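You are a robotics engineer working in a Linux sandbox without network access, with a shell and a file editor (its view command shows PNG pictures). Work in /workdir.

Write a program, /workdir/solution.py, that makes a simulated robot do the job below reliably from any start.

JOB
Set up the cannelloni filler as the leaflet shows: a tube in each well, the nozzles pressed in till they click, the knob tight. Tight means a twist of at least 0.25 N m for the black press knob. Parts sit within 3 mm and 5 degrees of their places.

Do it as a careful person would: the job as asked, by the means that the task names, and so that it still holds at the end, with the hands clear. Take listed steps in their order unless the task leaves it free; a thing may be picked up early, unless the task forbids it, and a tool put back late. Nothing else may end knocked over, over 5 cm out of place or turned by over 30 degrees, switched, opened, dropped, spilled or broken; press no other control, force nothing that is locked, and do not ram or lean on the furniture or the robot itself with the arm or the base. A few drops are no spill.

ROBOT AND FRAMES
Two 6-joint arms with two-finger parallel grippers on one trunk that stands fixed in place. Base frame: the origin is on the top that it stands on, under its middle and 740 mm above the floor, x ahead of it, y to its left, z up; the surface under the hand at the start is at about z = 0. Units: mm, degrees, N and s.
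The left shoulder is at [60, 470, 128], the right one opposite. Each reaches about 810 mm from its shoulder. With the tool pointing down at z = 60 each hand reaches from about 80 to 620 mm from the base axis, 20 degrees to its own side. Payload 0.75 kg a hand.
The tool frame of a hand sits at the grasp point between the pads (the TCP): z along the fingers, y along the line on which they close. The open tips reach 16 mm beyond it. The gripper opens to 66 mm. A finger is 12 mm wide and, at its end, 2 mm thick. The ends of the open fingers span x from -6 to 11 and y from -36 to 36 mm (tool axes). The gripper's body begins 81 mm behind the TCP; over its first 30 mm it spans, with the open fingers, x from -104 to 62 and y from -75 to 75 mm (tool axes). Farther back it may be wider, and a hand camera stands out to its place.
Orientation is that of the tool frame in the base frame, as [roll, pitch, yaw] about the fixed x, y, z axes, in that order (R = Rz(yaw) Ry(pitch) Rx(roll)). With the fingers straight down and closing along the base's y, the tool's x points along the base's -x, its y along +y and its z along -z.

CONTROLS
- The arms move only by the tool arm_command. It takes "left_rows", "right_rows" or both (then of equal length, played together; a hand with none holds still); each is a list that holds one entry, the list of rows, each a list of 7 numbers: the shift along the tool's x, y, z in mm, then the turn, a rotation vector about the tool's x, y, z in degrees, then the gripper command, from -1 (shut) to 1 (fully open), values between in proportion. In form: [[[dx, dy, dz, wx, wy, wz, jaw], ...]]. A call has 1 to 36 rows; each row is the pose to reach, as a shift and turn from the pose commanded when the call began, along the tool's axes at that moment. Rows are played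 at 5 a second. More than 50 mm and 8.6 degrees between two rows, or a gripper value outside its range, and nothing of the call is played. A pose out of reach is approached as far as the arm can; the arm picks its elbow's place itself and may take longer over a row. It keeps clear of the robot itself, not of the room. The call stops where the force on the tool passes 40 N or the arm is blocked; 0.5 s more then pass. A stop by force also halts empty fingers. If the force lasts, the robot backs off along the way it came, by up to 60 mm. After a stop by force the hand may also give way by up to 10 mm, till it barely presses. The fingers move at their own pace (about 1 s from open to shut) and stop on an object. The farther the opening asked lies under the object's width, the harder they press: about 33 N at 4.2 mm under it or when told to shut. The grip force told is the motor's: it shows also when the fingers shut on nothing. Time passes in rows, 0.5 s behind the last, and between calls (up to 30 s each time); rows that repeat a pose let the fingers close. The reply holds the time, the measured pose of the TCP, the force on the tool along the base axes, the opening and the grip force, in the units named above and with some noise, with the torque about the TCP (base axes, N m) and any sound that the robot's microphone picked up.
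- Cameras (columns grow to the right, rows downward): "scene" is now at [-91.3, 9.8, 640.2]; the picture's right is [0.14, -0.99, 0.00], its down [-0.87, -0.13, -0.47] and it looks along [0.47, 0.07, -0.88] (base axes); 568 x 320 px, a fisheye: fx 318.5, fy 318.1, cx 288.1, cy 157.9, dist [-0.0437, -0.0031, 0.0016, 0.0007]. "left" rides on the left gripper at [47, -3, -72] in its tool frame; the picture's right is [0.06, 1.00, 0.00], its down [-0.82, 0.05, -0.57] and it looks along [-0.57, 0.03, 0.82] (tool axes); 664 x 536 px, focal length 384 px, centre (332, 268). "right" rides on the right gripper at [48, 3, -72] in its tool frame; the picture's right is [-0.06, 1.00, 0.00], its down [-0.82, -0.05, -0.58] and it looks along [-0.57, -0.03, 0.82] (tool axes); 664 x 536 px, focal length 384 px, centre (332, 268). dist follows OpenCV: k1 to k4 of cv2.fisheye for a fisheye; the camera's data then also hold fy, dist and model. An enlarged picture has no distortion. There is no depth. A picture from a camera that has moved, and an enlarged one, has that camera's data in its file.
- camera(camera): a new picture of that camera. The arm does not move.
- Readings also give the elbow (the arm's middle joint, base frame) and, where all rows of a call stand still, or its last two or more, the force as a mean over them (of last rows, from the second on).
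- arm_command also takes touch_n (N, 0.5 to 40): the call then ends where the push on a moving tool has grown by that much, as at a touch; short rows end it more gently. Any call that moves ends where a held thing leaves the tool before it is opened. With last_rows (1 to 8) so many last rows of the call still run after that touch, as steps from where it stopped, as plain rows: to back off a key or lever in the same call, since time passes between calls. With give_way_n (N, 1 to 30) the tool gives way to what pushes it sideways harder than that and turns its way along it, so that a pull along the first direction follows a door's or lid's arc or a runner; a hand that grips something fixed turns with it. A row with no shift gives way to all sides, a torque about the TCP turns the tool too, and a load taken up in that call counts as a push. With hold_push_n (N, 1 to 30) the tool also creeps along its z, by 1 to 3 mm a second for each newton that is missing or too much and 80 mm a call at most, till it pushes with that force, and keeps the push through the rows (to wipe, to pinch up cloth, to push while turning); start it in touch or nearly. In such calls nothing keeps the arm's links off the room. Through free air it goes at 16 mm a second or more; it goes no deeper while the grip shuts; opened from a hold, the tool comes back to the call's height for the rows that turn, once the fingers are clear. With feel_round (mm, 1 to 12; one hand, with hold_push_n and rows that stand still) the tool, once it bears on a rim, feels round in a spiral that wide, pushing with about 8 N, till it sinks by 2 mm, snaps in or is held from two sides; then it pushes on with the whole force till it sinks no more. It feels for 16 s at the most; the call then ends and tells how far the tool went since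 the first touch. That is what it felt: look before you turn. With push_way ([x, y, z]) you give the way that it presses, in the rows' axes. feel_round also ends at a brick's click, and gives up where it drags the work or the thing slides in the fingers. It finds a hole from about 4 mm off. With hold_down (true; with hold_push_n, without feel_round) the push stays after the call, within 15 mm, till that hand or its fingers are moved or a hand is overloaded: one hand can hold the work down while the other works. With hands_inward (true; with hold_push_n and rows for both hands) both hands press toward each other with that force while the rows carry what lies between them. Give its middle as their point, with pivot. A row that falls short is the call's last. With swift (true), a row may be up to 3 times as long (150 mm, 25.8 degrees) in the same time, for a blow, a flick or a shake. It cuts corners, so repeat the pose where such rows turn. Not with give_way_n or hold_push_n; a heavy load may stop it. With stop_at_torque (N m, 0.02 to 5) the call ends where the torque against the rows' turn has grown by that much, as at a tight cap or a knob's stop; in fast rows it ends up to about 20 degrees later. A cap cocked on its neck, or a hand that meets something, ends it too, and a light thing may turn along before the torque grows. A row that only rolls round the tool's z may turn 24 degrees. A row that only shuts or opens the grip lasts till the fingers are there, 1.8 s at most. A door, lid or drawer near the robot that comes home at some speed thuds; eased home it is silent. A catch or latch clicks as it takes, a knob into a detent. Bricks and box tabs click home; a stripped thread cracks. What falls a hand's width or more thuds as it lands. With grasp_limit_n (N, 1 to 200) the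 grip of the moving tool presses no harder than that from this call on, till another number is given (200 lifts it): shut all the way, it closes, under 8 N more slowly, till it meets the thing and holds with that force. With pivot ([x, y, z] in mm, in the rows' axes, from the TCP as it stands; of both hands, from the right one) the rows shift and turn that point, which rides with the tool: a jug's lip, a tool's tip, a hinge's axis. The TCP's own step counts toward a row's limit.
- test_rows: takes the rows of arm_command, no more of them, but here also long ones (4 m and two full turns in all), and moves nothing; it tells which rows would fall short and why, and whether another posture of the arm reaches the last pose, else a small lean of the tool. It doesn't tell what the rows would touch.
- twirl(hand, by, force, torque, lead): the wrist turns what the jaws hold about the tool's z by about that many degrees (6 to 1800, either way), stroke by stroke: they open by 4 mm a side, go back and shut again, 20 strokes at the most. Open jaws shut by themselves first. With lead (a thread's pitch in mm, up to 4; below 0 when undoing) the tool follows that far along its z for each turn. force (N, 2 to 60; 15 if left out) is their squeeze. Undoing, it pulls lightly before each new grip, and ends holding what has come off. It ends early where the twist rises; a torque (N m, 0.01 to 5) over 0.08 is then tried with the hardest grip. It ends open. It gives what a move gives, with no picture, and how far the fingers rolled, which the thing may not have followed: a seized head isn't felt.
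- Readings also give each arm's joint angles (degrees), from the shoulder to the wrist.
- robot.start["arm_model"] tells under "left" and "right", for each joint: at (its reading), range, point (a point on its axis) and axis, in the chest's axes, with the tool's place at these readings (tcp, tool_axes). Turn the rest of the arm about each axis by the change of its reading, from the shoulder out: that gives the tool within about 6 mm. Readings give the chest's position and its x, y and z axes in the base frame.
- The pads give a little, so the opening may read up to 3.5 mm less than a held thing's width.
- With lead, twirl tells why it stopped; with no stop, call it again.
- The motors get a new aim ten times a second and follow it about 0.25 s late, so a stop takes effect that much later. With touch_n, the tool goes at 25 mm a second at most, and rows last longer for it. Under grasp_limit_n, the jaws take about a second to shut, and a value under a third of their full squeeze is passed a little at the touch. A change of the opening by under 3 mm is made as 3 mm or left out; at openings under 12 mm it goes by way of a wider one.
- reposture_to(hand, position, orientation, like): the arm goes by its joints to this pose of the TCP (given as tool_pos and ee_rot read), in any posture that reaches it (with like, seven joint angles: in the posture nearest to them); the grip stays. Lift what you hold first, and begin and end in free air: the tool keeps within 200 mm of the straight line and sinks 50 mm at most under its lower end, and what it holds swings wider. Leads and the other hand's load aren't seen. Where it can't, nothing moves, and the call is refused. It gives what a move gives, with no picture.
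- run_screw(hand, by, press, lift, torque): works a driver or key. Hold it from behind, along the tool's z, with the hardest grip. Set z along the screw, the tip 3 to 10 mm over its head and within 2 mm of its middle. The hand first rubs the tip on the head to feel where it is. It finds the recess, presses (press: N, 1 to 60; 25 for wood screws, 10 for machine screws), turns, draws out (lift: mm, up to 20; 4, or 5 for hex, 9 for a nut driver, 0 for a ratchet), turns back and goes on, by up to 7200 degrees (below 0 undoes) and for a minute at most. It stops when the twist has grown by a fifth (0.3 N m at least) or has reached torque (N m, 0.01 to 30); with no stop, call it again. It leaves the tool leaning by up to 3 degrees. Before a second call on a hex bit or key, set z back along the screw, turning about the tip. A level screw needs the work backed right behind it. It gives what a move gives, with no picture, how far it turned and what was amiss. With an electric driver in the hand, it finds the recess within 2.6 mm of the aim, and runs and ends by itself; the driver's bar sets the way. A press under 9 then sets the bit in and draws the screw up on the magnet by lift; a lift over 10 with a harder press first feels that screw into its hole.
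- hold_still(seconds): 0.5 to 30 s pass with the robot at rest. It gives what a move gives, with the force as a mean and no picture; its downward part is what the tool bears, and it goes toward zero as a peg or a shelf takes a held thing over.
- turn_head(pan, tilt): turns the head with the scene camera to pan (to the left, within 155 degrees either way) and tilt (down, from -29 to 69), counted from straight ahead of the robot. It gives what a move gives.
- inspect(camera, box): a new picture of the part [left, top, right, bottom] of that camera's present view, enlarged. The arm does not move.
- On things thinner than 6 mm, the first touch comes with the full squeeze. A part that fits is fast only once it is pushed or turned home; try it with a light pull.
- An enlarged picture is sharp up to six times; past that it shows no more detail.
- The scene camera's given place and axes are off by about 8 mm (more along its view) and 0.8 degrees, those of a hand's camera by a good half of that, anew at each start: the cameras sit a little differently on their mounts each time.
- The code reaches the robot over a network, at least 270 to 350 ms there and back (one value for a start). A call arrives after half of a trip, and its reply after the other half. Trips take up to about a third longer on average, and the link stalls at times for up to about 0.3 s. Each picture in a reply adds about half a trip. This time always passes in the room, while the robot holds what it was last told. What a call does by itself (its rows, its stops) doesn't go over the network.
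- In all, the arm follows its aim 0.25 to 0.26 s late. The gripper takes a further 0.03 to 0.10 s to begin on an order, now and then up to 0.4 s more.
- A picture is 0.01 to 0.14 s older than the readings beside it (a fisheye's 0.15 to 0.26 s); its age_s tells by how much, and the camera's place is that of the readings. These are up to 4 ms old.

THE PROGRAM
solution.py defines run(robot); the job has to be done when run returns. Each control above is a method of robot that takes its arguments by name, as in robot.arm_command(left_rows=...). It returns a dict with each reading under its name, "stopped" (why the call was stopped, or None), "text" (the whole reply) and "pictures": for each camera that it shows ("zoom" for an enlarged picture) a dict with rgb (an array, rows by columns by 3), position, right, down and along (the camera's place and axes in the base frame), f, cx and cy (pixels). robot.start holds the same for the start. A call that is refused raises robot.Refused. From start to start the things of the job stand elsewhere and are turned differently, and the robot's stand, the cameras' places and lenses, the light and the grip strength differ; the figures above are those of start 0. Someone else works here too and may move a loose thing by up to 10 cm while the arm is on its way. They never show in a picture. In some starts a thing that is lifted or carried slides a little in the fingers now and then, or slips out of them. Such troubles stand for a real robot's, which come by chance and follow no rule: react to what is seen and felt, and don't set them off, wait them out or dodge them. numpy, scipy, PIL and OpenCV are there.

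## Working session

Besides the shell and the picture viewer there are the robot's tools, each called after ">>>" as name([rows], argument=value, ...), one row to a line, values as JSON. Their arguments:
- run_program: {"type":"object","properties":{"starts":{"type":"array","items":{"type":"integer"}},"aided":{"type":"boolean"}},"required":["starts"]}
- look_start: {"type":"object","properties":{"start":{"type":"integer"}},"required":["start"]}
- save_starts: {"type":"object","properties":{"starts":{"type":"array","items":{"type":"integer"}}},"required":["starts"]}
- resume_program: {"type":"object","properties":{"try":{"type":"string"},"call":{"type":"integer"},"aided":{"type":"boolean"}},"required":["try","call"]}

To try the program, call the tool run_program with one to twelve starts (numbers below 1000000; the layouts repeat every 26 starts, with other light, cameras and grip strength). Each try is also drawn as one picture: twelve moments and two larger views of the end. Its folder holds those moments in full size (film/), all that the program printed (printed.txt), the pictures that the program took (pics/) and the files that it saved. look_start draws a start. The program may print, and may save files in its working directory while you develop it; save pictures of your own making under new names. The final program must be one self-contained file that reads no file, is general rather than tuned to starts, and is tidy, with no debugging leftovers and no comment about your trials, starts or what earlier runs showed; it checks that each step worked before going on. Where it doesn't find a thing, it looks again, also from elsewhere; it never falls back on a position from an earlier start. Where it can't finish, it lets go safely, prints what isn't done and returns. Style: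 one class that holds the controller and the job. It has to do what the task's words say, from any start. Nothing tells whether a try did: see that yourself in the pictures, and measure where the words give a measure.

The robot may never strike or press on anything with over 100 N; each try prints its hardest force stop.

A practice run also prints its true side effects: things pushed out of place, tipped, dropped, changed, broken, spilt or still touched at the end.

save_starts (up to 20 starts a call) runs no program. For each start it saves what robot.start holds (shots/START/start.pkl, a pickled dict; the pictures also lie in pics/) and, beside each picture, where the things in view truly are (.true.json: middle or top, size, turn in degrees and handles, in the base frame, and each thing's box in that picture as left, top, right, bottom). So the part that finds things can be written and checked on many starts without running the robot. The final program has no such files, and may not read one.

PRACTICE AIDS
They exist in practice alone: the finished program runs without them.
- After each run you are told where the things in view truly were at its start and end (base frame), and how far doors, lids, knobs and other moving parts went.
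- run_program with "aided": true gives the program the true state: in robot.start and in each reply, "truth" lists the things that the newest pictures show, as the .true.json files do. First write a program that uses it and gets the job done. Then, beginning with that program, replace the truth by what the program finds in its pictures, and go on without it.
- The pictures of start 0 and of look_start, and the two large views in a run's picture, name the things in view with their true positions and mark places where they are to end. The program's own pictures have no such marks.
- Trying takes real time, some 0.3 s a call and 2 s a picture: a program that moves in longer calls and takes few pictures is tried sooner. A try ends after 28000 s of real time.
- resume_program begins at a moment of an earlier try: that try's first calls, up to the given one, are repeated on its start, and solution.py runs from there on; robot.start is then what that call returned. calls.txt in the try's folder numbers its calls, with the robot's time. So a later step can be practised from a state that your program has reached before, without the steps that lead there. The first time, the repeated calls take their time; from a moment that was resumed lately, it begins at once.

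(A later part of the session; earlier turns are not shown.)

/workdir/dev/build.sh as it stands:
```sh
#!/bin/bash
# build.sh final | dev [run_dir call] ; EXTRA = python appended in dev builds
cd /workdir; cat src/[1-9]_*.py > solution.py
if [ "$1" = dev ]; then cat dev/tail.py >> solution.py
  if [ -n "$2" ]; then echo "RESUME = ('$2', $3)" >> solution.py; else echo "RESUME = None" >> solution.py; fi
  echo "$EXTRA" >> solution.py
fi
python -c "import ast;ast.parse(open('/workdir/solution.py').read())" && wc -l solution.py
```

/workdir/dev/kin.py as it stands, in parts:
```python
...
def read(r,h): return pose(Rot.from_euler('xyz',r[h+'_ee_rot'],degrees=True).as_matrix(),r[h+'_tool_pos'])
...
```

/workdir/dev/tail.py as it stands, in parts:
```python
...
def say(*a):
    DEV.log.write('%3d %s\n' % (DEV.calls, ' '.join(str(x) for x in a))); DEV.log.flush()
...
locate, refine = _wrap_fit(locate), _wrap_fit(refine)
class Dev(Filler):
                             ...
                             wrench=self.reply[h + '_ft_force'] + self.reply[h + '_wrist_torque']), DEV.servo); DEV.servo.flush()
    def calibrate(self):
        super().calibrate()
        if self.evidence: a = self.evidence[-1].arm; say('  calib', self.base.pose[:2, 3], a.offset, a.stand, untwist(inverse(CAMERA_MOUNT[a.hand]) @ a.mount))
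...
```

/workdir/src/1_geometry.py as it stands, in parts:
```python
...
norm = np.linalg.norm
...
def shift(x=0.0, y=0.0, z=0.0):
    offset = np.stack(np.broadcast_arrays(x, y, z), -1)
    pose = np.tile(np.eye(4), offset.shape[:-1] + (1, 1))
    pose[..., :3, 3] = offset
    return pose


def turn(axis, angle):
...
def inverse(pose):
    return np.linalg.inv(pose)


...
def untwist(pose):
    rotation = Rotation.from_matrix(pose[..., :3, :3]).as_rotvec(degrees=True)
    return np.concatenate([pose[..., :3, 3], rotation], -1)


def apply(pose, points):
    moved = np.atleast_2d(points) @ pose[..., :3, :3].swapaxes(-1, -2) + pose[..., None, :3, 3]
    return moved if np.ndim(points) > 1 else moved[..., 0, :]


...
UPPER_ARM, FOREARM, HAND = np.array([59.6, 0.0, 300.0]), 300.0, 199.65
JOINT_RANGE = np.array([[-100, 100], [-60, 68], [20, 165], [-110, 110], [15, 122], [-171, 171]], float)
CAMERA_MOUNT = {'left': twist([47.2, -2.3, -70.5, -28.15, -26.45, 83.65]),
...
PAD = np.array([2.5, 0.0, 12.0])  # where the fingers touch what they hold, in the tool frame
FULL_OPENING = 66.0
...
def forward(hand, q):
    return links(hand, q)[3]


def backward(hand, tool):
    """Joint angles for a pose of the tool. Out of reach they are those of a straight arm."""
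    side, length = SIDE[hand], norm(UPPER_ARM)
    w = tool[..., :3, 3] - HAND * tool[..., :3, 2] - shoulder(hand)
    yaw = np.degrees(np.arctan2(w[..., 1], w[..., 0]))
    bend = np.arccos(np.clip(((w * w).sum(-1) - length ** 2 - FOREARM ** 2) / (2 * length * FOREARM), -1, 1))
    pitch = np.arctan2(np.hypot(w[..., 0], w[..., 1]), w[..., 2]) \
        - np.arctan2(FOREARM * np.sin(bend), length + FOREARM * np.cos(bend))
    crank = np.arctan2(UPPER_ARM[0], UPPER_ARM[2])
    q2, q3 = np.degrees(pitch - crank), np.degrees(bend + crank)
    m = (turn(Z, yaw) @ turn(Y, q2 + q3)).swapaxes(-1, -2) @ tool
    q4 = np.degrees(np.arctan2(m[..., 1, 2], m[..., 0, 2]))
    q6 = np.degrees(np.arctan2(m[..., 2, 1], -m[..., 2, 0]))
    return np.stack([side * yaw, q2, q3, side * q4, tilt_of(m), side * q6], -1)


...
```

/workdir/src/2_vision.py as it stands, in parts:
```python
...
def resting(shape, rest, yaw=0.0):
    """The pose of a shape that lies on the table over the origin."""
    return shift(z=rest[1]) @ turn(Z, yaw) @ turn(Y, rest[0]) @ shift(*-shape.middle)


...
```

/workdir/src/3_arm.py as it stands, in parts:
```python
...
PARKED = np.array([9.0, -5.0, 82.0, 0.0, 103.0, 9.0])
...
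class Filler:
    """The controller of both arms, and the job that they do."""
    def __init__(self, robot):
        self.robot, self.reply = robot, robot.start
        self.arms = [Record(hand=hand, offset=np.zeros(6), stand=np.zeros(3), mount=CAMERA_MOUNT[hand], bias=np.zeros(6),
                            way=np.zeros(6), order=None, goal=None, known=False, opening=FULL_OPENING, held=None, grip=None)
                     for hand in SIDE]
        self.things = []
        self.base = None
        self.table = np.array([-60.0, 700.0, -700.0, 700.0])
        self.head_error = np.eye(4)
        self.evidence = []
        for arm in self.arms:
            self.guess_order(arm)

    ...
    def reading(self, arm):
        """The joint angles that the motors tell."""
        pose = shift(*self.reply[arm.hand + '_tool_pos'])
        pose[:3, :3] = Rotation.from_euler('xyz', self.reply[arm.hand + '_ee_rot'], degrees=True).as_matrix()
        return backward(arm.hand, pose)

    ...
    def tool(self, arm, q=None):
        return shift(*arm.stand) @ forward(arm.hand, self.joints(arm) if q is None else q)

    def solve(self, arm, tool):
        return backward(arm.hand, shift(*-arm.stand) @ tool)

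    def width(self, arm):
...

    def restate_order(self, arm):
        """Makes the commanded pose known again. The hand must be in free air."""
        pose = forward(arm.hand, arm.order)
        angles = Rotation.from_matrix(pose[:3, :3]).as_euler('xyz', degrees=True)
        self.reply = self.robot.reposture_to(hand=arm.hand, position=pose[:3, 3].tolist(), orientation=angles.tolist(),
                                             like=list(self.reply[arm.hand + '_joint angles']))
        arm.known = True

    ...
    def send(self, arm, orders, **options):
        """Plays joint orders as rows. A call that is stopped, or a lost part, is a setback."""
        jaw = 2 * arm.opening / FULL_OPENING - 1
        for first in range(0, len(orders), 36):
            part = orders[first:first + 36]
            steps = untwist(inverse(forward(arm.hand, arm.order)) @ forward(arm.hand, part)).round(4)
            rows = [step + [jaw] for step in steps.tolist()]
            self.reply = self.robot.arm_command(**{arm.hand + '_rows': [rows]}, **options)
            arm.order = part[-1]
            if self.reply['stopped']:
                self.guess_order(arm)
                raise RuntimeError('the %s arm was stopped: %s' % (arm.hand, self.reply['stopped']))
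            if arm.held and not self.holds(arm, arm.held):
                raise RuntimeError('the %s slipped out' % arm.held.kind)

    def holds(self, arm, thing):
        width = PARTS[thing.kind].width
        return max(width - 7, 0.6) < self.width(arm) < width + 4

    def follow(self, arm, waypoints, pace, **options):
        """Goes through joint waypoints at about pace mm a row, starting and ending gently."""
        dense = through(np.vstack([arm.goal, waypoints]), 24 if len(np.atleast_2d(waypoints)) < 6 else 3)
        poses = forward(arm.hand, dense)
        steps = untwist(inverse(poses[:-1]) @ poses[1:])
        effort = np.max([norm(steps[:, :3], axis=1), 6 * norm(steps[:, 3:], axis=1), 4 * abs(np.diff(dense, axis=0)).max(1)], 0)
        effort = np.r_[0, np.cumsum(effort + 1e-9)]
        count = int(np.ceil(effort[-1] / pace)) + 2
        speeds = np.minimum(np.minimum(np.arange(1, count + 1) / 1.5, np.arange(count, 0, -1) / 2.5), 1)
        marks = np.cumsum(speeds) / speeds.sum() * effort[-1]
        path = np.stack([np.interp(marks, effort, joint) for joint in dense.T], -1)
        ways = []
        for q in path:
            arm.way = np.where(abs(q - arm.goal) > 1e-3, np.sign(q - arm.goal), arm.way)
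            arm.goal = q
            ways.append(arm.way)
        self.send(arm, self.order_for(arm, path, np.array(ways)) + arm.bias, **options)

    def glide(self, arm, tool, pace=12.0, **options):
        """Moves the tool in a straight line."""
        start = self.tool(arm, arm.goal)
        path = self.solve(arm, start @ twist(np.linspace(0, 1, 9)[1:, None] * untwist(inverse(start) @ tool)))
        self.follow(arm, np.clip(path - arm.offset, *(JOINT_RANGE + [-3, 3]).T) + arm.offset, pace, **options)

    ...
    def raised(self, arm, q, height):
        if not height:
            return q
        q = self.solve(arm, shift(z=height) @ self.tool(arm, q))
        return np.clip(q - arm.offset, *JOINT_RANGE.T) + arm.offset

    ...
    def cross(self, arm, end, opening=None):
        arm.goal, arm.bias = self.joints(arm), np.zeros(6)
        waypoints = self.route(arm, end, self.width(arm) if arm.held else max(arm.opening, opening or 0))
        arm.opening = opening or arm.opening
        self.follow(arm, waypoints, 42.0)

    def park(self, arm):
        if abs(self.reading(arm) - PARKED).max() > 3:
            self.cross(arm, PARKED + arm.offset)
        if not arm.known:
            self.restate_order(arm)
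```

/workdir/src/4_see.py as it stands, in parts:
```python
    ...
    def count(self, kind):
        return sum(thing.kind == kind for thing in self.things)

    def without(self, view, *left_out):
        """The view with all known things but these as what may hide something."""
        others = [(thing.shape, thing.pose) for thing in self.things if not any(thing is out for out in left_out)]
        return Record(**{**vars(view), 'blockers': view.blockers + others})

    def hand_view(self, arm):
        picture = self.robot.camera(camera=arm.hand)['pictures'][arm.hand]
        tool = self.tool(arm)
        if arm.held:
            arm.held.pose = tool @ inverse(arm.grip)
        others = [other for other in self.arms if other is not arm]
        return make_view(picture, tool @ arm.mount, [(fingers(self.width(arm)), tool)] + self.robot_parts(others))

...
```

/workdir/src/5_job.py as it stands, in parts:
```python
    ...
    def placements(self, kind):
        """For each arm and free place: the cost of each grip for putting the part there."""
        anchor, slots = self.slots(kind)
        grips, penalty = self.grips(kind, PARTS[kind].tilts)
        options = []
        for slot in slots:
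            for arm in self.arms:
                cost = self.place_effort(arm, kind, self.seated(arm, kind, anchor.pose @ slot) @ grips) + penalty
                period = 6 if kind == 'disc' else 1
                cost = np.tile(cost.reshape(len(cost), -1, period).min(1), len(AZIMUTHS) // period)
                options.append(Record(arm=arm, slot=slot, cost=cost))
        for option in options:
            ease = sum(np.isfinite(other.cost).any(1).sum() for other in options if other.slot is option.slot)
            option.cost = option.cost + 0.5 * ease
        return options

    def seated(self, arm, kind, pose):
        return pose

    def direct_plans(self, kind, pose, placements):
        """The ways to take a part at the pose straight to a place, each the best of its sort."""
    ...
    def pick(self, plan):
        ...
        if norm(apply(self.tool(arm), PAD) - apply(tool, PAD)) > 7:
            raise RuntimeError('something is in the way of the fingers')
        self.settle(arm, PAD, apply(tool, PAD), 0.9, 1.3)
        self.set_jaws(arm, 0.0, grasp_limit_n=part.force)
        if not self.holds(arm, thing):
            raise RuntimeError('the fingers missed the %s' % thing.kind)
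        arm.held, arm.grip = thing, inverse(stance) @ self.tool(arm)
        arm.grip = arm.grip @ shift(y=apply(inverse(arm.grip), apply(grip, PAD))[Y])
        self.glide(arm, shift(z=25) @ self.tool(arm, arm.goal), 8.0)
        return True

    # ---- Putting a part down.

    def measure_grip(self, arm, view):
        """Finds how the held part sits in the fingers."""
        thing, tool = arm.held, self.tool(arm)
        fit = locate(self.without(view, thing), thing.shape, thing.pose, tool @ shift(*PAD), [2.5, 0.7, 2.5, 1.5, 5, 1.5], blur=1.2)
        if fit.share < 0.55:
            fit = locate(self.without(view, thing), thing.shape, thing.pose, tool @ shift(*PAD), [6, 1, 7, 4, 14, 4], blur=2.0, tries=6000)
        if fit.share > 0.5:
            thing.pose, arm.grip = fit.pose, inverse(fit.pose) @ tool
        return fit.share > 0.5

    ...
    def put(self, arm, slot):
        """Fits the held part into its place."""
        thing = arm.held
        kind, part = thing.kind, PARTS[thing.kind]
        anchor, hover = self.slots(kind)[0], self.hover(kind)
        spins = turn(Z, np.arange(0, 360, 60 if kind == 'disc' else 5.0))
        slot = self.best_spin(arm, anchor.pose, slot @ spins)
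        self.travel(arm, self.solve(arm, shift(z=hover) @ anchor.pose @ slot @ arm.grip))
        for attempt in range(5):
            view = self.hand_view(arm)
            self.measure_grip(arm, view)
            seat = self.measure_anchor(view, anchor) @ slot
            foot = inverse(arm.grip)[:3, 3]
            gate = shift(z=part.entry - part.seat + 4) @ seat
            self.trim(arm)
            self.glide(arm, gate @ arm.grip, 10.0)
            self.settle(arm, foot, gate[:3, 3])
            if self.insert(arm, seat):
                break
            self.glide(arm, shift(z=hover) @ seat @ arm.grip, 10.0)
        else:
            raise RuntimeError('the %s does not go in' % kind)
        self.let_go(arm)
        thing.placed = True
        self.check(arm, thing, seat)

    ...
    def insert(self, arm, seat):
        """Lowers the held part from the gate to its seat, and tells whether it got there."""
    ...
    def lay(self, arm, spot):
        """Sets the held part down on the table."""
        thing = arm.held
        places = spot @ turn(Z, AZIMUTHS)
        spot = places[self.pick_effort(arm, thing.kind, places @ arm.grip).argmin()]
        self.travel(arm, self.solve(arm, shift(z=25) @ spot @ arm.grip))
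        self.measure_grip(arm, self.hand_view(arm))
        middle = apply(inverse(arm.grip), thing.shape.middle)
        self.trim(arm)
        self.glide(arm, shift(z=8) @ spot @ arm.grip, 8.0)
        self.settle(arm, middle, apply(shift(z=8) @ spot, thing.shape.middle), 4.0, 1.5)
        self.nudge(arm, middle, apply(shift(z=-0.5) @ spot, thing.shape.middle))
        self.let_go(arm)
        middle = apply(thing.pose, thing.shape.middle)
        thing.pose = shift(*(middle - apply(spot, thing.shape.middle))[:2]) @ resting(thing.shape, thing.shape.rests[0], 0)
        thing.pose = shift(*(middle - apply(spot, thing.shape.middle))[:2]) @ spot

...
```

View /workdir/v/ov.png

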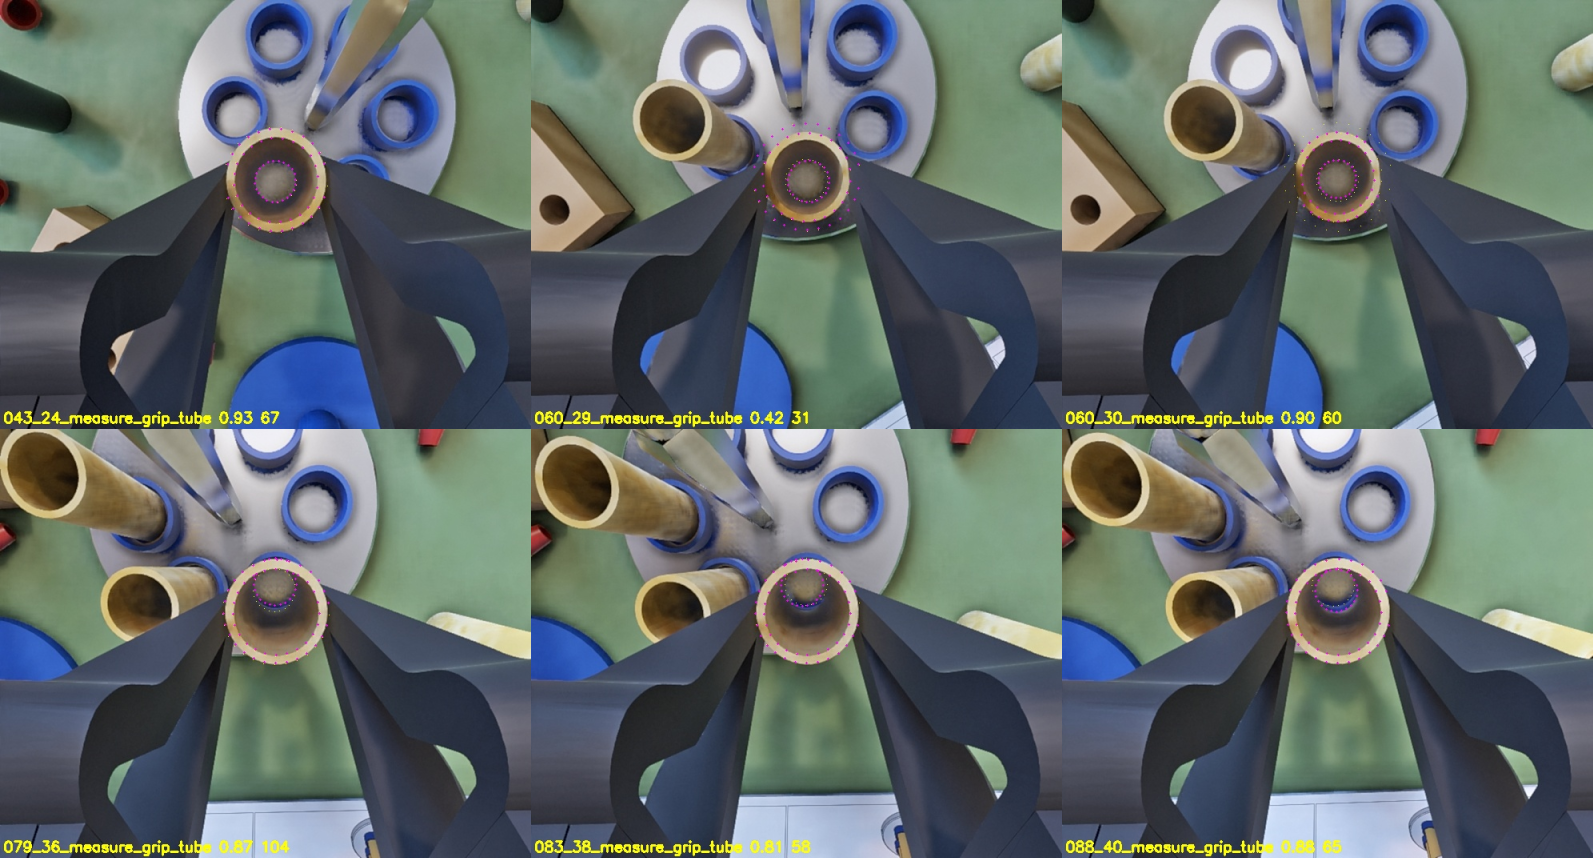

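```bash
cd /workdir && python - <<'E'
import re
def sub(path, a, b, n=1):
    s=open(path).read(); assert s.count(a)>=1,(path,a); open(path,'w').write(s.replace(a,b) if n==0 else s.replace(a,b,n))
g='src/1_geometry.py'
sub(g,'''def backward(hand, tool):
    """Joint angles for a pose of the tool. Out of reach they are those of a straight arm."""''','''def backward(hand, tool, least=0.0):
    """Joint angles for a pose of the tool. Out of reach, the arm points at it with the elbow at its least angle."""''')
sub(g,'''    bend = np.arccos(np.clip(((w * w).sum(-1) - length ** 2 - FOREARM ** 2) / (2 * length * FOREARM), -1, 1))
''','''    bend = np.arccos(np.clip(((w * w).sum(-1) - length ** 2 - FOREARM ** 2) / (2 * length * FOREARM), -1, 1))
    bend = np.maximum(bend, np.radians(least - STRAIGHT))
''')
sub(g,'''    crank = np.arctan2(UPPER_ARM[0], UPPER_ARM[2])
    q2, q3 = np.degrees(pitch - crank), np.degrees(bend + crank)
''','''    q2, q3 = np.degrees(pitch) - STRAIGHT, np.degrees(bend) + STRAIGHT
''')
sub(g,'''JOINT_RANGE =''','''STRAIGHT = np.degrees(np.arctan2(UPPER_ARM[X], UPPER_ARM[Z]))  # the elbow's angle when the arm is stretched
JOINT_RANGE =''')
a='src/3_arm.py'
sub(a,'''    def solve(self, arm, tool):
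        return backward(arm.hand, shift(*-arm.stand) @ tool)
''','''    def solve(self, arm, tool, least=0.0):
        return backward(arm.hand, shift(*-arm.stand) @ tool, least)
''')
sub(a,'''        """Makes the commanded pose known again. The hand must be in free air."""''','''        """Makes the commanded pose known again, with the elbow bent the usual way."""''')
sub(a,'''like=list(self.reply[arm.hand + '_joint angles']))''','''like=np.insert(arm.order, 2, 0).tolist())''')
sub(a,'''        jaw = 2 * arm.opening / FULL_OPENING - 1
        for first in range(0, len(orders), 36):
            part = orders[first:first + 36]
''','''        jaw = 2 * arm.opening / FULL_OPENING - 1
        orders = np.vstack([arm.order, orders])
        poses = forward(arm.hand, orders)
        steps = untwist(inverse(poses[:-1]) @ poses[1:])
        pieces = 1 + np.maximum(norm(steps[:, :3], axis=1) / 47, norm(steps[:, 3:], axis=1) / 8).astype(int)
        orders = np.vstack([np.linspace(a, b, n + 1)[1:] for a, b, n in zip(orders, orders[1:], pieces)])
        for part in np.array_split(orders, 1 + (len(orders) - 1) // 36):
''')
sub(a,'''            if arm.held and not self.holds(arm, arm.held):
''','''            if self.reply[arm.hand + '_joint angles'][3] < STRAIGHT - 2:
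                self.restate_order(arm)
            if arm.held and not self.holds(arm, arm.held):
''')
sub(a,'''        effort = np.r_[0, np.cumsum(effort + 1e-9)]
''','''        effort *= np.interp(dense[1:, 2], [24, 36], [max(pace / 14, 1), 1])
        effort = np.r_[0, np.cumsum(effort + 1e-9)]
''')
sub(a,'''untwist(inverse(start) @ tool)))
        self.follow(arm, np.clip(path - arm.offset, *(JOINT_RANGE + [-3, 3]).T) + arm.offset, pace, **options)''','''untwist(inverse(start) @ tool)), 17)
        self.follow(arm, np.clip(path - arm.offset, *(JOINT_RANGE + [-3, 3]).T) + arm.offset, pace, **options)''')
sub(a,'''        q = self.solve(arm, shift(z=height) @ self.tool(arm, q))
''','''        q = self.solve(arm, shift(z=height) @ self.tool(arm, q), 38)
''')
sub(a,'''        self.follow(arm, waypoints, 42.0)

    def park(self, arm):
        if abs(self.reading(arm) - PARKED).max() > 3:
            self.cross(arm, PARKED + arm.offset)
        if not arm.known:
            self.restate_order(arm)
''','''        self.follow(arm, waypoints, 40.0)
        if not arm.known:
            self.restate_order(arm)

    def park(self, arm):
        if abs(self.reading(arm) - PARKED).max() > 3:
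            self.cross(arm, PARKED + arm.offset)
''')
sub(a,'''        self.base = None
''','''        self.base = self.first_base = None
''')
j='src/5_job.py'
sub(j,'''        self.glide(arm, shift(z=25) @ self.tool(arm, arm.goal), 8.0)
        return True
''','''        self.glide(arm, shift(z=25) @ self.tool(arm, arm.goal), 8.0)
        self.measure_grip(arm, self.hand_view(arm))
        return True
''')
sub(j,'''        thing, tool = arm.held, self.tool(arm)
        fit = locate(self.without(view, thing), thing.shape, thing.pose, tool @ shift(*PAD), [2.5, 0.7, 2.5, 1.5, 5, 1.5], blur=1.2)
        if fit.share < 0.55:
            fit = locate(self.without(view, thing), thing.shape, thing.pose, tool @ shift(*PAD), [6, 1, 7, 4, 14, 4], blur=2.0, tries=6000)
''','''        thing, tool = arm.held, self.tool(arm)
        view, pads = self.without(view, thing), tool @ shift(*PAD)
        fit = refine(view, thing.shape, thing.pose, pads, [1.2, 0.5, 1.2, 0.5, 0.6, 0.5], reaches=(5, 4, 3, 3, 2, 2))
        for sigma, blur, tries in (([2.5, 0.7, 2.5, 1.5, 4, 1.5], 1.2, 2500), ([7, 1, 9, 4, 12, 4], 2.0, 8000)):
            if fit.share < 0.75:
                fit = max(fit, locate(view, thing.shape, thing.pose, pads, sigma, blur, tries), key=lambda fit: fit.share)
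''')
sub(j,'''            foot = inverse(arm.grip)[:3, 3]
            gate =''','''            seat = shift(*apply(turn(Z, 100 * attempt), [0.5 * attempt * (attempt > 1), 0, 0])) @ seat
            foot = inverse(arm.grip)[:3, 3]
            gate =''')
sub(j,"for attempt in range(5):","for attempt in range(6):")
sub(j,'''        thing.pose = shift(*(middle - apply(spot, thing.shape.middle))[:2]) @ resting(thing.shape, thing.shape.rests[0], 0)
''','')
sub(j,'''    def seated(self, arm, kind, pose):
        return pose

''','')
sub(j,"self.seated(arm, kind, anchor.pose @ slot) @ grips","anchor.pose @ slot @ grips")
sub('dev/tail.py',"def calibrate(self):","def restate_order(self, arm):\n        super().restate_order(arm); say('restate', arm.hand, self.reply[arm.hand + '_joint angles'])\n    def calibrate(self):")
E
EXTRA="STEPS = STEPS" bash dev/build.sh dev && sed -i 's/^    def assemble(self):\n        for kind in STEPS/XX/' src/5_job.py && cat >> dev/tail.py <<'E'
SKIP = ()
_remaining = Filler.remaining
Dev.remaining = lambda self, kind: 0 if kind in SKIP else _remaining(self, kind)
E
EXTRA="SKIP = ('tube',)" bash dev/build.sh dev
```

```text
1389 solution.py
1392 solution.py
```

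>>> run_program(starts=[0,10,3,5], aided=true)

```text
start 0: the program ran to its end; ended at 187 s after 72 calls; force stops 0; side effects: none; picture: runs/013_start0/film.png
truly, at the start (base frame, mm): cannelloni tube middle [188.0, 134.0, 45.0], turned 156.0 degrees; cannelloni tube middle [390.0, 163.0, 45.0], turned -98.0 degrees; cannelloni tube middle [125.0, 296.0, 45.0], turned -52.0 degrees; cannelloni tube middle [295.0, 418.0, 45.0], turned -144.0 degrees; cannelloni tube middle [296.0, 527.0, 45.0], turned 85.0 degrees; cannelloni tube middle [188.0, 242.0, 45.0], turned 108.0 degrees; black spacer sleeve middle [163.0, -34.0, 48.0], turned 61.0 degrees; white nozzle disc middle [412.0, 295.0, 15.0], turned -95.0 degrees; clear barrel middle [286.0, -401.0, 28.0], turned 29.0 degrees; blue piston middle [435.0, -215.0, 20.0], turned -89.0 degrees; red nozzle middle [108.0, -78.0, 10.0], turned 87.0 degrees; red nozzle middle [486.0, -81.0, 10.0], turned -120.0 degrees; red nozzle middle [483.0, -431.0, 10.0], turned 107.0 degrees; red nozzle middle [554.0, -361.0, 10.0], turned -42.0 degrees; red nozzle middle [303.0, -271.0, 10.0], turned -156.0 degrees; red nozzle middle [181.0, -185.0, 10.0], turned -56.0 degrees
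truly, at the end (base frame, mm): cannelloni tube middle [188.0, 134.0, 45.0], turned 156.0 degrees; cannelloni tube middle [390.0, 163.0, 45.0], turned -98.0 degrees; cannelloni tube middle [125.0, 296.0, 45.0], turned -52.0 degrees; cannelloni tube middle [295.0, 418.0, 45.0], turned -144.0 degrees; cannelloni tube middle [296.0, 527.0, 45.0], turned 85.0 degrees; cannelloni tube middle [188.0, 242.0, 45.0], turned 108.0 degrees; black spacer sleeve middle [326.0, 10.0, 62.0], turned 26.0 degrees; white nozzle disc middle [412.0, 295.0, 15.0], turned -95.0 degrees; clear barrel middle [286.0, -401.0, 28.0], turned 29.0 degrees; blue piston middle [435.0, -215.0, 20.0], turned -89.0 degrees; red nozzle middle [108.0, -78.0, 10.0], turned 87.0 degrees; red nozzle middle [486.0, -81.0, 10.0], turned -120.0 degrees; red nozzle middle [483.0, -431.0, 10.0], turned 107.0 degrees; red nozzle middle [554.0, -361.0, 10.0], turned -42.0 degrees; red nozzle middle [303.0, -271.0, 10.0], turned -156.0 degrees; red nozzle middle [181.0, -185.0, 10.0], turned -56.0 degrees
FAILED at call 72 RuntimeError: no way to take a disc
placed 1 cpu 30 wall 194

start 10: the program ran to its end; ended at 276 s after 121 calls; force stops 0; side effects: can nozzle2 is still touched; picture: runs/013_start10/film.png
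truly, at the start (base frame, mm): cannelloni tube middle [250.0, 121.0, 45.0], turned 70.0 degrees; cannelloni tube middle [408.0, 51.0, 45.0], turned -21.0 degrees; cannelloni tube middle [387.0, 353.0, 45.0], turned 83.0 degrees; cannelloni tube middle [258.0, 182.0, 45.0], turned 24.0 degrees; cannelloni tube middle [449.0, -20.0, 45.0], turned 12.0 degrees; cannelloni tube middle [110.0, 86.0, 45.0], turned 10.0 degrees; black spacer sleeve middle [167.0, -179.0, 48.0], turned 132.0 degrees; white nozzle disc middle [416.0, 210.0, 15.0], turned 15.0 degrees; clear barrel middle [236.0, -539.0, 28.0], turned 89.0 degrees; blue piston middle [446.0, -273.0, 20.0], turned -96.0 degrees; red nozzle middle [301.0, -409.0, 10.0], turned -47.0 degrees; red nozzle middle [271.0, 33.0, 10.0], turned -9.0 degrees; red nozzle middle [16.0, -249.0, 10.0], turned -111.0 degrees; red nozzle middle [147.0, -251.0, 10.0], turned 140.0 degrees; red nozzle middle [334.0, -254.0, 10.0], turned 114.0 degrees; red nozzle middle [112.0, -128.0, 10.0], turned 171.0 degrees
truly, at the end (base frame, mm): cannelloni tube middle [250.0, 121.0, 45.0], turned 70.0 degrees; cannelloni tube middle [408.0, 51.0, 45.0], turned -21.0 degrees; cannelloni tube middle [387.0, 353.0, 45.0], turned 83.0 degrees; cannelloni tube middle [258.0, 182.0, 45.0], turned 24.0 degrees; cannelloni tube middle [449.0, -20.0, 45.0], turned 12.0 degrees; cannelloni tube middle [110.0, 86.0, 45.0], turned 10.0 degrees; black spacer sleeve middle [326.0, -89.0, 62.0], turned 89.0 degrees; white nozzle disc middle [325.0, -90.0, 125.0], turned -30.0 degrees; clear barrel middle [236.0, -539.0, 28.0], turned 89.0 degrees; blue piston middle [446.0, -273.0, 20.0], turned -96.0 degrees; red nozzle middle [301.0, -409.0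, 10.0], turned -47.0 degrees; red nozzle middle [271.0, 33.0, 10.0], turned -9.0 degrees; red nozzle middle [14.0, -248.0, 32.0], turned -135.0 degrees; red nozzle middle [147.0, -251.0, 10.0], turned 140.0 degrees; red nozzle middle [334.0, -254.0, 10.0], turned 114.0 degrees; red nozzle middle [112.0, -130.0, 10.0], turned -153.0 degrees
FAILED at call 121 RuntimeError: the nozzle cannot be put in as it is held
placed 2 cpu 33 wall 290

start 3: the program ran to its end; ended at 259 s after 111 calls; force stops 0; side effects: can nozzle1 is still touched; picture: runs/013_start3/film.png
truly, at the start (base frame, mm): cannelloni tube middle [297.0, 184.0, 45.0], turned -29.0 degrees; cannelloni tube middle [487.0, 285.0, 45.0], turned 92.0 degrees; cannelloni tube middle [153.0, 366.0, 45.0], turned -111.0 degrees; cannelloni tube middle [208.0, 269.0, 45.0], turned -135.0 degrees; cannelloni tube middle [375.0, 354.0, 45.0], turned 83.0 degrees; cannelloni tube middle [191.0, 49.0, 45.0], turned 81.0 degrees; black spacer sleeve middle [227.0, 189.0, 48.0], turned -63.0 degrees; white nozzle disc middle [425.0, 149.0, 15.0], turned -85.0 degrees; clear barrel middle [271.0, -490.0, 28.0], turned -70.0 degrees; blue piston middle [409.0, -282.0, 20.0], turned -89.0 degrees; red nozzle middle [142.0, -204.0, 10.0], turned 167.0 degrees; red nozzle middle [515.0, -459.0, 10.0], turned 50.0 degrees; red nozzle middle [162.0, -286.0, 10.0], turned 167.0 degrees; red nozzle middle [477.0, 12.0, 10.0], turned 43.0 degrees; red nozzle middle [295.0, 67.0, 10.0], turned 83.0 degrees; red nozzle middle [543.0, -342.0, 10.0], turned -85.0 degrees
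truly, at the end (base frame, mm): cannelloni tube middle [297.0, 184.0, 45.0], turned -29.0 degrees; cannelloni tube middle [487.0, 285.0, 45.0], turned 92.0 degrees; cannelloni tube middle [153.0, 366.0, 45.0], turned -111.0 degrees; cannelloni tube middle [208.0, 269.0, 45.0], turned -135.0 degrees; cannelloni tube middle [375.0, 354.0, 45.0], turned 83.0 degrees; cannelloni tube middle [191.0, 49.0, 45.0], turned 81.0 degrees; white nozzle disc middle [325.0, -90.0, 125.0], turned 89.0 degrees; clear barrel middle [271.0, -490.0, 28.0], turned -70.0 degrees; blue piston middle [409.0, -282.0, 20.0], turned -89.0 degrees; red nozzle middle [142.0, -204.0, 10.0], turned 167.0 degrees; red nozzle middle [514.0, -458.0, 35.0], turned 55.0 degrees; red nozzle middle [162.0, -286.0, 10.0], turned 167.0 degrees; red nozzle middle [477.0, 12.0, 10.0], turned 43.0 degrees; red nozzle middle [295.0, 67.0, 10.0], turned 83.0 degrees; red nozzle middle [543.0, -342.0, 10.0], turned -85.0 degrees; black press knob middle [451.0, -458.0, 10.0], turned 0.0 degrees
FAILED at call 111 RuntimeError: the nozzle cannot be put in as it is held
placed 2 cpu 32 wall 255

start 5: the program ran to its end; ended at 240 s after 105 calls; force stops 0; side effects: can nozzle1 is still touched; picture: runs/013_start5/film.png
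truly, at the start (base frame, mm): cannelloni tube middle [308.0, 113.0, 45.0], turned 180.0 degrees; cannelloni tube middle [166.0, 31.0, 45.0], turned -140.0 degrees; cannelloni tube middle [177.0, -53.0, 45.0], turned -126.0 degrees; cannelloni tube middle [216.0, 121.0, 45.0], turned -170.0 degrees; cannelloni tube middle [402.0, 308.0, 45.0], turned 1.0 degrees; cannelloni tube middle [144.0, 161.0, 45.0], turned -41.0 degrees; black spacer sleeve middle [502.0, 308.0, 48.0], turned 63.0 degrees; white nozzle disc middle [421.0, 172.0, 15.0], turned -92.0 degrees; clear barrel middle [430.0, -573.0, 28.0], turned 74.0 degrees; blue piston middle [412.0, -295.0, 20.0], turned -66.0 degrees; red nozzle middle [79.0, -320.0, 10.0], turned 126.0 degrees; red nozzle middle [93.0, -260.0, 10.0], turned -129.0 degrees; red nozzle middle [172.0, -153.0, 10.0], turned -35.0 degrees; red nozzle middle [387.0, 38.0, 10.0], turned -13.0 degrees; red nozzle middle [145.0, -317.0, 10.0], turned 100.0 degrees; red nozzle middle [154.0, -229.0, 10.0], turned 148.0 degrees
truly, at the end (base frame, mm): cannelloni tube middle [308.0, 113.0, 45.0], turned 180.0 degrees; cannelloni tube middle [166.0, 31.0, 45.0], turned -140.0 degrees; cannelloni tube middle [177.0, -53.0, 45.0], turned -126.0 degrees; cannelloni tube middle [216.0, 121.0, 45.0], turned -170.0 degrees; cannelloni tube middle [402.0, 308.0, 45.0], turned 1.0 degrees; cannelloni tube middle [144.0, 161.0, 45.0], turned -41.0 degrees; white nozzle disc middle [325.0, -90.0, 125.0], turned -30.0 degrees; clear barrel middle [430.0, -573.0, 28.0], turned 74.0 degrees; blue piston middle [412.0, -295.0, 20.0], turned -66.0 degrees; red nozzle middle [79.0, -320.0, 10.0], turned 126.0 degrees; red nozzle middle [92.0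, -259.0, 32.0], turned -128.0 degrees; red nozzle middle [172.0, -153.0, 10.0], turned -35.0 degrees; red nozzle middle [387.0, 38.0, 10.0], turned -13.0 degrees; red nozzle middle [145.0, -317.0, 10.0], turned 100.0 degrees; red nozzle middle [154.0, -229.0, 10.0], turned 148.0 degrees; black press knob middle [468.0, -440.0, 10.0], turned -48.0 degrees
FAILED at call 105 RuntimeError: the nozzle cannot be put in as it is held
placed 2 cpu 33 wall 245
```

```bash
cd /workdir && cat > dev/lg.sh <<'E'
#!/bin/bash
# lg.sh run from to : compact log
awk -v a=$2 -v b=$3 '$1+0>=a && $1+0<=b' /workdir/runs/$1/log.txt | sed -E 's/ dq \[[^]]*\]//; s/  +/ /g; s/\[ /[/g; s/ \]/]/g; s/array//g' | cut -c1-${4:-170}
E
chmod +x dev/lg.sh; dev/lg.sh 013_start0 36 80; echo; dev/lg.sh 013_start10 55 130
```

```text
 36 fit calibrate_arm base share 0.95 n 533 [0.9 -1.1 0.3 -0.1 -0.2 -0.1]
 36 calib [319.6 9.2] [0.8 0.3 0.3 -2.6 1.4 -5.5] [-0. 0.7 -0.3] [-1.7 0.9 4.2 -0. 0.1 0.5]
 36 fit prepare base share 0.85 n 294 [-2.1 -9.9 -2.3 0.5 0.3 0.3]
 36 fit prepare base share 0.89 n 605 [-0.8 -2.8 -0.5 1. 0.2 0.6]
 36 fit prepare base share 0.86 n 343 [3.8 -0.6 2.8 1.2 -0.1 0.7]
 36 SURVEY bas[320 9 20] lea[533 -14 0] blo[259 -191 18] dis[404 295 15] pis[429 -215 20] bar[281 -401 27] tub[117 294 45] tub[384 163 45] tub[182 132 45] tub[181 240 45]
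 36 ADVANCE sleeve cpu 29 wall 120
 36 PLAN sleeve 0.1s ('right', ([156.6, -35.9, -0.2]), 'tilt 45', 'cost 6.5', 'slot', ([0. , 0. , 12.3]))
 37 travel/cross r 15 pad [185.1 -51.7 119.5] err [1.1 0.2 0.9] F [0.3 0.9 3.3] w 43.9 0.1
 38 fit refit sleeve share 0.99 n 113 [-0.3 1.1 -2. 0.4 0.2 0.5]
 38 fit refit nozzle share 0.91 n 60 [0.2 1.1 -1.2 -0. -0. -0.]
 39 pick/glide r 4 pad [172. -44.8 103.1] err [-0.4 -0.2 -0.] F [1.5 -0.1 3.] w 43.9 0.0
 40 pick/glide r 6 pad [157.6 -34.8 84.9] err [1.3 0.4 0.1] F [0.8 1.5 2.8] w 43.9 0.2
 41 settle/nudge r 3 pad [156.2 -34.4 84.9] err [-0.1 0.7 0.] F [4.6 6.6 -1.5] w 43.9 0.0
 42 pick/set_jaws r 3 pad [155.7 -34.2 85.] err [-0.5 0.3 0.1] F [3.6 4.8 0.1] w 27.4 12.7
 43 pick/glide r 6 pad [155.3 -35.2 107.2] err [-0.9 -0.8 -2.7] F [-1.1 -0.7 -5.] w 27.4 13.5
 44 fit measure_grip sleeve share 0.98 n 109 [0.1 -0. -0.7 0.2 0.1 0.2]
 45 travel/cross r 12 pad [320.7 9.2 296.7] err [1.6 -1.3 -0.9] F [9. 9.4 4.9] w 27.1 16.3
 46 fit measure_grip sleeve share 0.94 n 103 [-0.3 0. 0.3 -0.2 -0.1 -0.2]
 46 fit measure_anchor base share 0.90 n 333 [1.7 -1.3 -0.3 0. -0. -0.1]
 47 put/glide r 3 pad [321.7 10.7 288.] err [0.5 0.5 0.3] F [7.9 8.1 3.8] w 27.1 15.8
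 48 settle/nudge r 3 pad [321. 10. 287.] err [0. 0.1 -1.] F [9.1 9.2 4.8] w 27.1 15.6
 49 insert/nudge r 5 pad [321.4 12. 279.] err [-0.9 0.6 2.3] F [-1.7 -0.2 0.2] w 27.1 16.3
 50 insert/glide r 7 pad [319.3 11. 255.1] err [-1.9 0.8 0.8] F [8.5 8.5 3.1] w 27.1 16.3
 51 insert/glide r 6 pad [319.7 10.9 230.9] err [-1.4 0.7 -1.1] F [2.3 2.5 2.9] w 27.1 16.1
 52 insert/glide r 6 pad [320.1 11.3 211.8] err [-1. 1.1 2.1] F [1.2 0.2 2.3] w 27.1 16.0
 53 insert/glide r 6 pad [320.1 11.1 189.] err [-1.1 0.9 1.7] F [1.1 1.1 2.4] w 27.1 16.3
 54 insert/glide r 6 pad [320.3 11.2 167.4] err [-0.9 1. 2.4] F [-0.3 -0.8 3.7] w 27.1 15.8
 55 insert/glide r 6 pad [320.3 11. 146.7] err [-0.9 0.8 4.1] F [-0.3 -2.8 3.6] w 27.1 15.9
 56 put/glide r 18 pad [320.6 9.3 298.3] err [-0.6 -0.9 0.7] F [-7.5 -6.3 -6.] w 27.1 16.1
 57 fit measure_grip sleeve share 0.86 n 95 [-0. 0. -0.1 -0.1 -0.2 -0.1]
 57 fit measure_anchor base share 0.92 n 329 [1.6 -0.7 -0.6 0.1 0. -0.1]
 58 put/glide r 4 pad [321.6 11.6 287.9] err [0.8 0.8 0.5] F [9.7 8.1 3.4] w 27.1 16.3
 59 settle/nudge r 3 pad [320.8 10.6 288.2] err [0. -0.1 0.3] F [8.8 9.3 3.7] w 27.1 16.1
 60 insert/nudge r 5 pad [320.2 12.7 276.7] err [-2. 0.6 0.4] F [0.4 -0.4 1.6] w 27.1 16.1
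 61 insert/glide r 7 pad [319.5 11.4 253.9] err [-1.3 0.7 -0.1] F [6.8 6.9 1.8] w 27.1 15.7
 62 insert/glide r 6 pad [319.9 11.1 231.2] err [-0.9 0.3 -0.5] F [1.8 1.2 2.8] w 27.1 16.4
 63 insert/glide r 6 pad [319.8 11.5 210.5] err [-1. 0.7 1.1] F [0.8 0.5 2.9] w 27.1 16.1
 64 insert/glide r 6 pad [320.2 11.2 187.7] err [-0.7 0.4 0.7] F [1.7 0.5 3.2] w 26.9 15.9
 65 insert/glide r 6 pad [319.6 10.9 166.1] err [-1.3 0.2 1.4] F [1.6 0.7 2.] w 26.9 15.9
 66 insert/glide r 6 pad [320.2 11.1 144.1] err [-0.7 0.3 1.7] F [0.6 -1.8 4.2] w 26.9 16.0
 67 insert/glide r 6 pad [319.6 10.9 121.6] err [-1.2 0.2 1.6] F [0.6 -1.3 3.6] w 26.9 15.9
 68 insert/glide r 6 pad [319.5 11. 99.3] err [-1.3 0.3 1.7] F [-0.1 -2.5 3.3] w 26.9 15.5
 69 fit measure_grip sleeve share 0.97 n 66 [-0.1 -0. 0.1 0.1 -0.6 0.1]
 70 let_go/set_jaws r 3 pad [320.9 11.7 99.2] err [0. 1. 1.6] F [1.5 1.6 2.4] w 37.0 0.1
 71 let_go/glide r 7 pad [330.2 -17.6 130.3] err [-1.7 1.7 1.] F [7.1 5.8 -1.1] w 37.0 0.1
 72 fit check sleeve share 0.97 n 73 [-1.3 -0.6 -0.8 0.2 0.5 -0.]
 72 ADVANCE disc cpu 30 wall 194
 72 PLAN disc 0.1s None
 72 Traceback (most recent call last):

 55 insert/glide r 6 pad [324.4 -90.7 144.8] err [2.9 -0.2 2.1] F [0.8 -0.1 2.9] w 25.8 13.6
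 56 insert/glide r 6 pad [324.1 -91.1 123.3] err [2.6 -0.5 3.] F [2.8 1.1 3.2] w 25.8 13.2
 57 insert/glide r 6 pad [324.3 -91.1 99.9] err [2.7 -0.5 1.9] F [1.4 1.3 1.1] w 25.8 13.1
 58 fit measure_grip sleeve share 0.96 n 73 [-0.1 -0. 0.1 -0.2 0.3 -0.2]
 59 let_go/set_jaws r 3 pad [324. -91. 99.7] err [2.5 -0.5 1.7] F [-1.6 -0.8 0.8] w 36.8 0.0
 60 let_go/glide r 7 pad [331.4 -119.9 129.6] err [-0.6 0.7 -0.2] F [-0.3 0.4 -4.9] w 36.8 0.0
 61 fit check sleeve share 0.93 n 67 [0.4 3.4 -1.2 -0.2 0.8 -0.]
 61 ADVANCE disc cpu 29 wall 167
 61 PLAN disc 0.1s ('left', ([417.1, 208.4, -0.4]), 'tilt 0', 'cost 9.4', 'RELAY', ([110., 240., 0.]))
 62 park/cross r 16 pad [380.3 -420.5 286.3] err [-0.9 1.1 -1.5] F [0.3 0.9 -4.1] w 36.8 0.1
 63 travel/cross l 26 pad [417.5 207.4 66.5] err [0.1 -1. 0.9] F [1.3 -1.2 2.5] w 50.0 0.1
 64 fit refit disc share 0.98 n 246 [0.3 -0.3 -1.7 0.1 -0.2 -0.]
 64 fit refit tube share 0.98 n 49 [0.1 0.1 -1.4 -0.3 -0.2 0.]
 64 fit refit tube share 1.00 n 55 [-4.6 -1.4 -0.4 -0.2 -0.1 -0.]
 65 pick/glide l 4 pad [418.2 208.5 44.6] err [0.8 0.5 -0.3] F [0.8 -0.5 2.8] w 50.0 0.1
 66 pick/glide l 6 pad [416.7 207.4 19.5] err [-0.7 -0.7 0.6] F [1.5 -0.6 2.8] w 50.0 0.0
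 67 settle/nudge l 3 pad [418.9 207.6 19.1] err [1.3 -0.4 -0.6] F [-2.5 1.8 0.4] w 50.0 0.1
 68 settle/nudge l 3 pad [417.4 208.8 18.2] err [-0.1 0.7 -0.9] F [6.6 -4.5 -1.5] w 50.0 0.1
 69 pick/set_jaws l 3 pad [415.6 208.6 18.7] err [-1.8 -0.2 0.5] F [6.2 -4.3 0.4] w 31.2 29.0
 70 pick/glide l 6 pad [414. 210.1 39.8] err [-3.4 1.3 -3.4] F [1. -1.2 -6.3] w 31.2 28.7
 71 fit measure_grip disc share 0.82 n 145 [-0.3 -0. 0.1 -0.2 -0.3 -0.]
 72 travel/cross l 30 pad [110.6 239.3 45.5] err [-0.6 -0.5 -0.4] F [-0.4 -0.3 1.6] w 31.2 29.0
 73 fit measure_grip disc share 0.81 n 145 [-0.1 -0. -0. -0. 0.1 -0.]
 74 lay/glide l 5 pad [111.9 240.1 29.1] err [0.8 0.3 0.3] F [-0.7 0.3 1.3] w 31.2 28.5
 75 lay/nudge l 6 pad [111.8 238.3 20.8] err [0.7 -1.4 0.5] F [-1. 4.2 -0.2] w 31.2 28.6
 76 let_go/set_jaws l 3 pad [111.8 238.3 20.9] err [0.7 -1.3 0.6] F [0.3 1.6 -1.1] w 41.2 0.0
 77 let_go/glide l 7 pad [110.7 239.3 65.1] err [-0.7 0.9 -0.2] F [0.9 0. -4.5] w 41.2 0.0
 77 ADVANCE disc cpu 30 wall 201
 77 PLAN disc 0.1s ('left', ([110.7, 238.6, 0.]), 'tilt 30', 'cost 6.2', 'slot', ([0. , 0. , 108.3]))
 78 travel/cross l 16 pad [118.5 216.7 59.2] err [0.1 -0.8 -0.8] F [-0.8 5.5 0.6] w 50.2 0.0
 79 fit refit disc share 0.95 n 251 [-0.7 -0.4 -2.1 0.2 -0. -0.1]
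 80 pick/glide l 4 pad [115.3 224.9 42.2] err [0.9 -1.1 0.8] F [-0.4 -1. 2.8] w 50.2 0.1
 81 pick/glide l 6 pad [109.6 238.3 19.2] err [-0.3 0. 0.3] F [1.1 -1.2 2.5] w 50.2 0.0
 82 pick/set_jaws l 3 pad [109.2 238.5 17.8] err [-0.4 0.3 -1.4] F [1.8 -3.2 4.5] w 31.0 29.1
 83 pick/glide l 6 pad [108.7 240. 43.1] err [-1. 1.7 -1.1] F [-0.1 0.4 -5.7] w 31.0 28.7
 84 fit measure_grip disc share 0.82 n 178 [-0.3 -0. 0.2 0.1 -0. -0.1]
 85 travel/cross l 31 pad [323.9 -91.2 230.2] err [-1.3 0.8 -1.1] F [-3.7 7.7 -4.3] w 31.0 29.7
 86 fit measure_grip disc share 0.86 n 186 [-0.1 0.2 -0. 0.2 0. 0.]
 86 fit measure_anchor base share 0.00 n 0 [0. 0. 0. 0. 0. 0.]
 87 put/glide l 4 pad [325.7 -92.8 220.3] err [0.3 -0.7 -0.9] F [6.5 -13.3 2.8] w 31.0 29.0
 88 settle/nudge l 3 pad [326.2 -92.5 219.7] err [0.9 -0.4 -1.5] F [6.7 -14.4 2.8] w 31.0 28.6
 89 settle/nudge l 3 pad [325.1 -93. 219.6] err [-0.3 -0.9 -1.6] F [8. -13.7 2.2] w 31.0 28.9
 90 settle/nudge l 3 pad [325.4 -91.4 218.9] err [-0. 0.7 -2.3] F [2.6 -5. -3.4] w 31.0 29.1
 91 settle/nudge l 3 pad [325.2 -93.2 227.7] err [-0.2 -1.1 6.4] F [-0.8 0.5 -6.8] w 31.0 29.1
 92 settle/nudge l 4 pad [325.4 -90.7 216.3] err [0. 1.3 -4.9] F [-2.9 5.4 -3.] w 31.0 29.1
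 93 settle/nudge l 4 pad [325.7 -93.5 224.8] err [0.2 -1.4 4.2] F [-6.4 11.2 -7.] w 31.0 29.2
 94 insert/nudge l 5 pad [325.7 -92.8 212.2] err [0.1 -0.4 2.] F [2.8 -2.1 1.5] w 31.0 29.0
 95 insert/glide l 8 pad [325. -92.9 190.] err [-0.4 -0.9 0.5] F [7.1 -15.1 1.8] w 31.0 28.9
 96 insert/glide l 6 pad [325.2 -92.9 169.8] err [-0.2 -0.8 0.9] F [6.9 -13.2 1.4] w 31.0 28.6
 97 insert/glide l 6 pad [325.2 -92.2 151.9] err [-0.2 -0.2 3.7] F [-0.1 1.3 2.9] w 31.0 28.8
 98 put/glide l 12 pad [324.4 -90.8 233.6] err [-0.9 1.2 2.4] F [-6.5 12.2 -7.4] w 31.0 28.9
 99 fit measure_grip disc share 0.88 n 191 [-0. 0. -0. -0. -0.2 -0.1]
 99 fit measure_anchor base share 0.00 n 0 [0. 0. 0. 0. 0. 0.]
100 put/glide l 4 pad [326.8 -93.7 219.1] err [1.4 -1.6 -2.1] F [9.2 -15.6 3.5] w 31.0 29.0
101 settle/nudge l 3 pad [324.5 -92.1 219.6] err [-0.8 -0.1 -1.6] F [2.9 -4.1 -3.7] w 31.0 28.5
102 settle/nudge l 3 pad [324.9 -92.4 223.2] err [-0.5 -0.3 2.2] F [0.6 -2. -4.4] w 31.0 28.6
103 settle/nudge l 3 pad [326.5 -92. 223.4] err [1.1 0.1 2.2] F [-2. 1.1 -1.3] w 31.0 28.7
104 settle/nudge l 3 pad [325.5 -92. 221.5] err [0.2 0. -0.2] F [-0.8 0.1 -0.2] w 31.0 28.6
105 insert/nudge l 5 pad [325. -92.1 211.4] err [-0.5 0.3 1.2] F [1.8 -0.6 2.1] w 31.0 28.6
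106 insert/glide l 8 pad [325.6 -91.7 187.9] err [0.2 0.4 -1.7] F [8.6 -13.6 1.5] w 31.0 28.3
107 insert/glide l 6 pad [326.1 -91.2 167.9] err [0.7 0.9 -1.] F [7.7 -13.1 0.8] w 31.0 29.1
108 insert/glide l 6 pad [325.9 -91.1 150.1] err [0.5 0.9 1.9] F [0.2 -1.7 1.7] w 31.0 29.3
109 insert/glide l 6 pad [325.2 -90.9 128.6] err [-0.2 1.2 1.1] F [0.5 -1.2 1.6] w 31.0 28.9
110 fit measure_grip disc share 0.97 n 166 [0.2 -0. 0.1 -0.1 -0.3 -0.1]
111 let_go/set_jaws l 3 pad [325.2 -91. 128.5] err [-0.2 1.1 1.] F [-1. 0.5 1.4] w 41.0 0.1
112 let_go/glide l 7 pad [320.6 -69.5 168.6] err [-1.2 0. 2.3] F [5.2 -10.9 1.7] w 41.0 0.0
113 fit check disc share 0.97 n 219 [-0.3 0.4 -0.8 -0. -0.1 0.2]
113 ADVANCE nozzle cpu 32 wall 273
113 PLAN nozzle 0.3s ('left', ([6.3, -267. , 5.5]), 'tilt 33', 'cost 7.2', 'slot', ([25. , 43.3, -20.]))
115 travel/cross l 39 pad [30.6 -203.6 48.3] err [-1.2 0.5 2.] F [0.3 -1.4 3.1] w 38.0 0.0
116 fit refit nozzle share 0.90 n 62 [0.6 -1.8 -1.2 0.1 -0. -0.7]
117 pick/glide l 5 pad [28.5 -217.8 29.5] err [0.8 0.6 -2.] F [-0.5 10.8 1.2] w 38.0 0.1
118 pick/glide l 7 pad [20.8 -234.3 12.6] err [0. 0.7 -0.1] F [0.5 13. 0.5] w 38.0 0.0
119 pick/set_jaws l 3 pad [18.7 -235.7 12.4] err [-2.1 -1.3 -0.3] F [-0.2 -0.7 1.2] w 22.5 29.4
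120 pick/glide l 6 pad [18.1 -234.3 34.3] err [-2.7 0.1 -3.3] F [-0.1 -2.6 -4.4] w 22.5 28.5
121 fit measure_grip nozzle share 0.94 n 49 [0.2 -0.1 -0.2 0.1 0.1 0.1]
121 Traceback (most recent call last):
```

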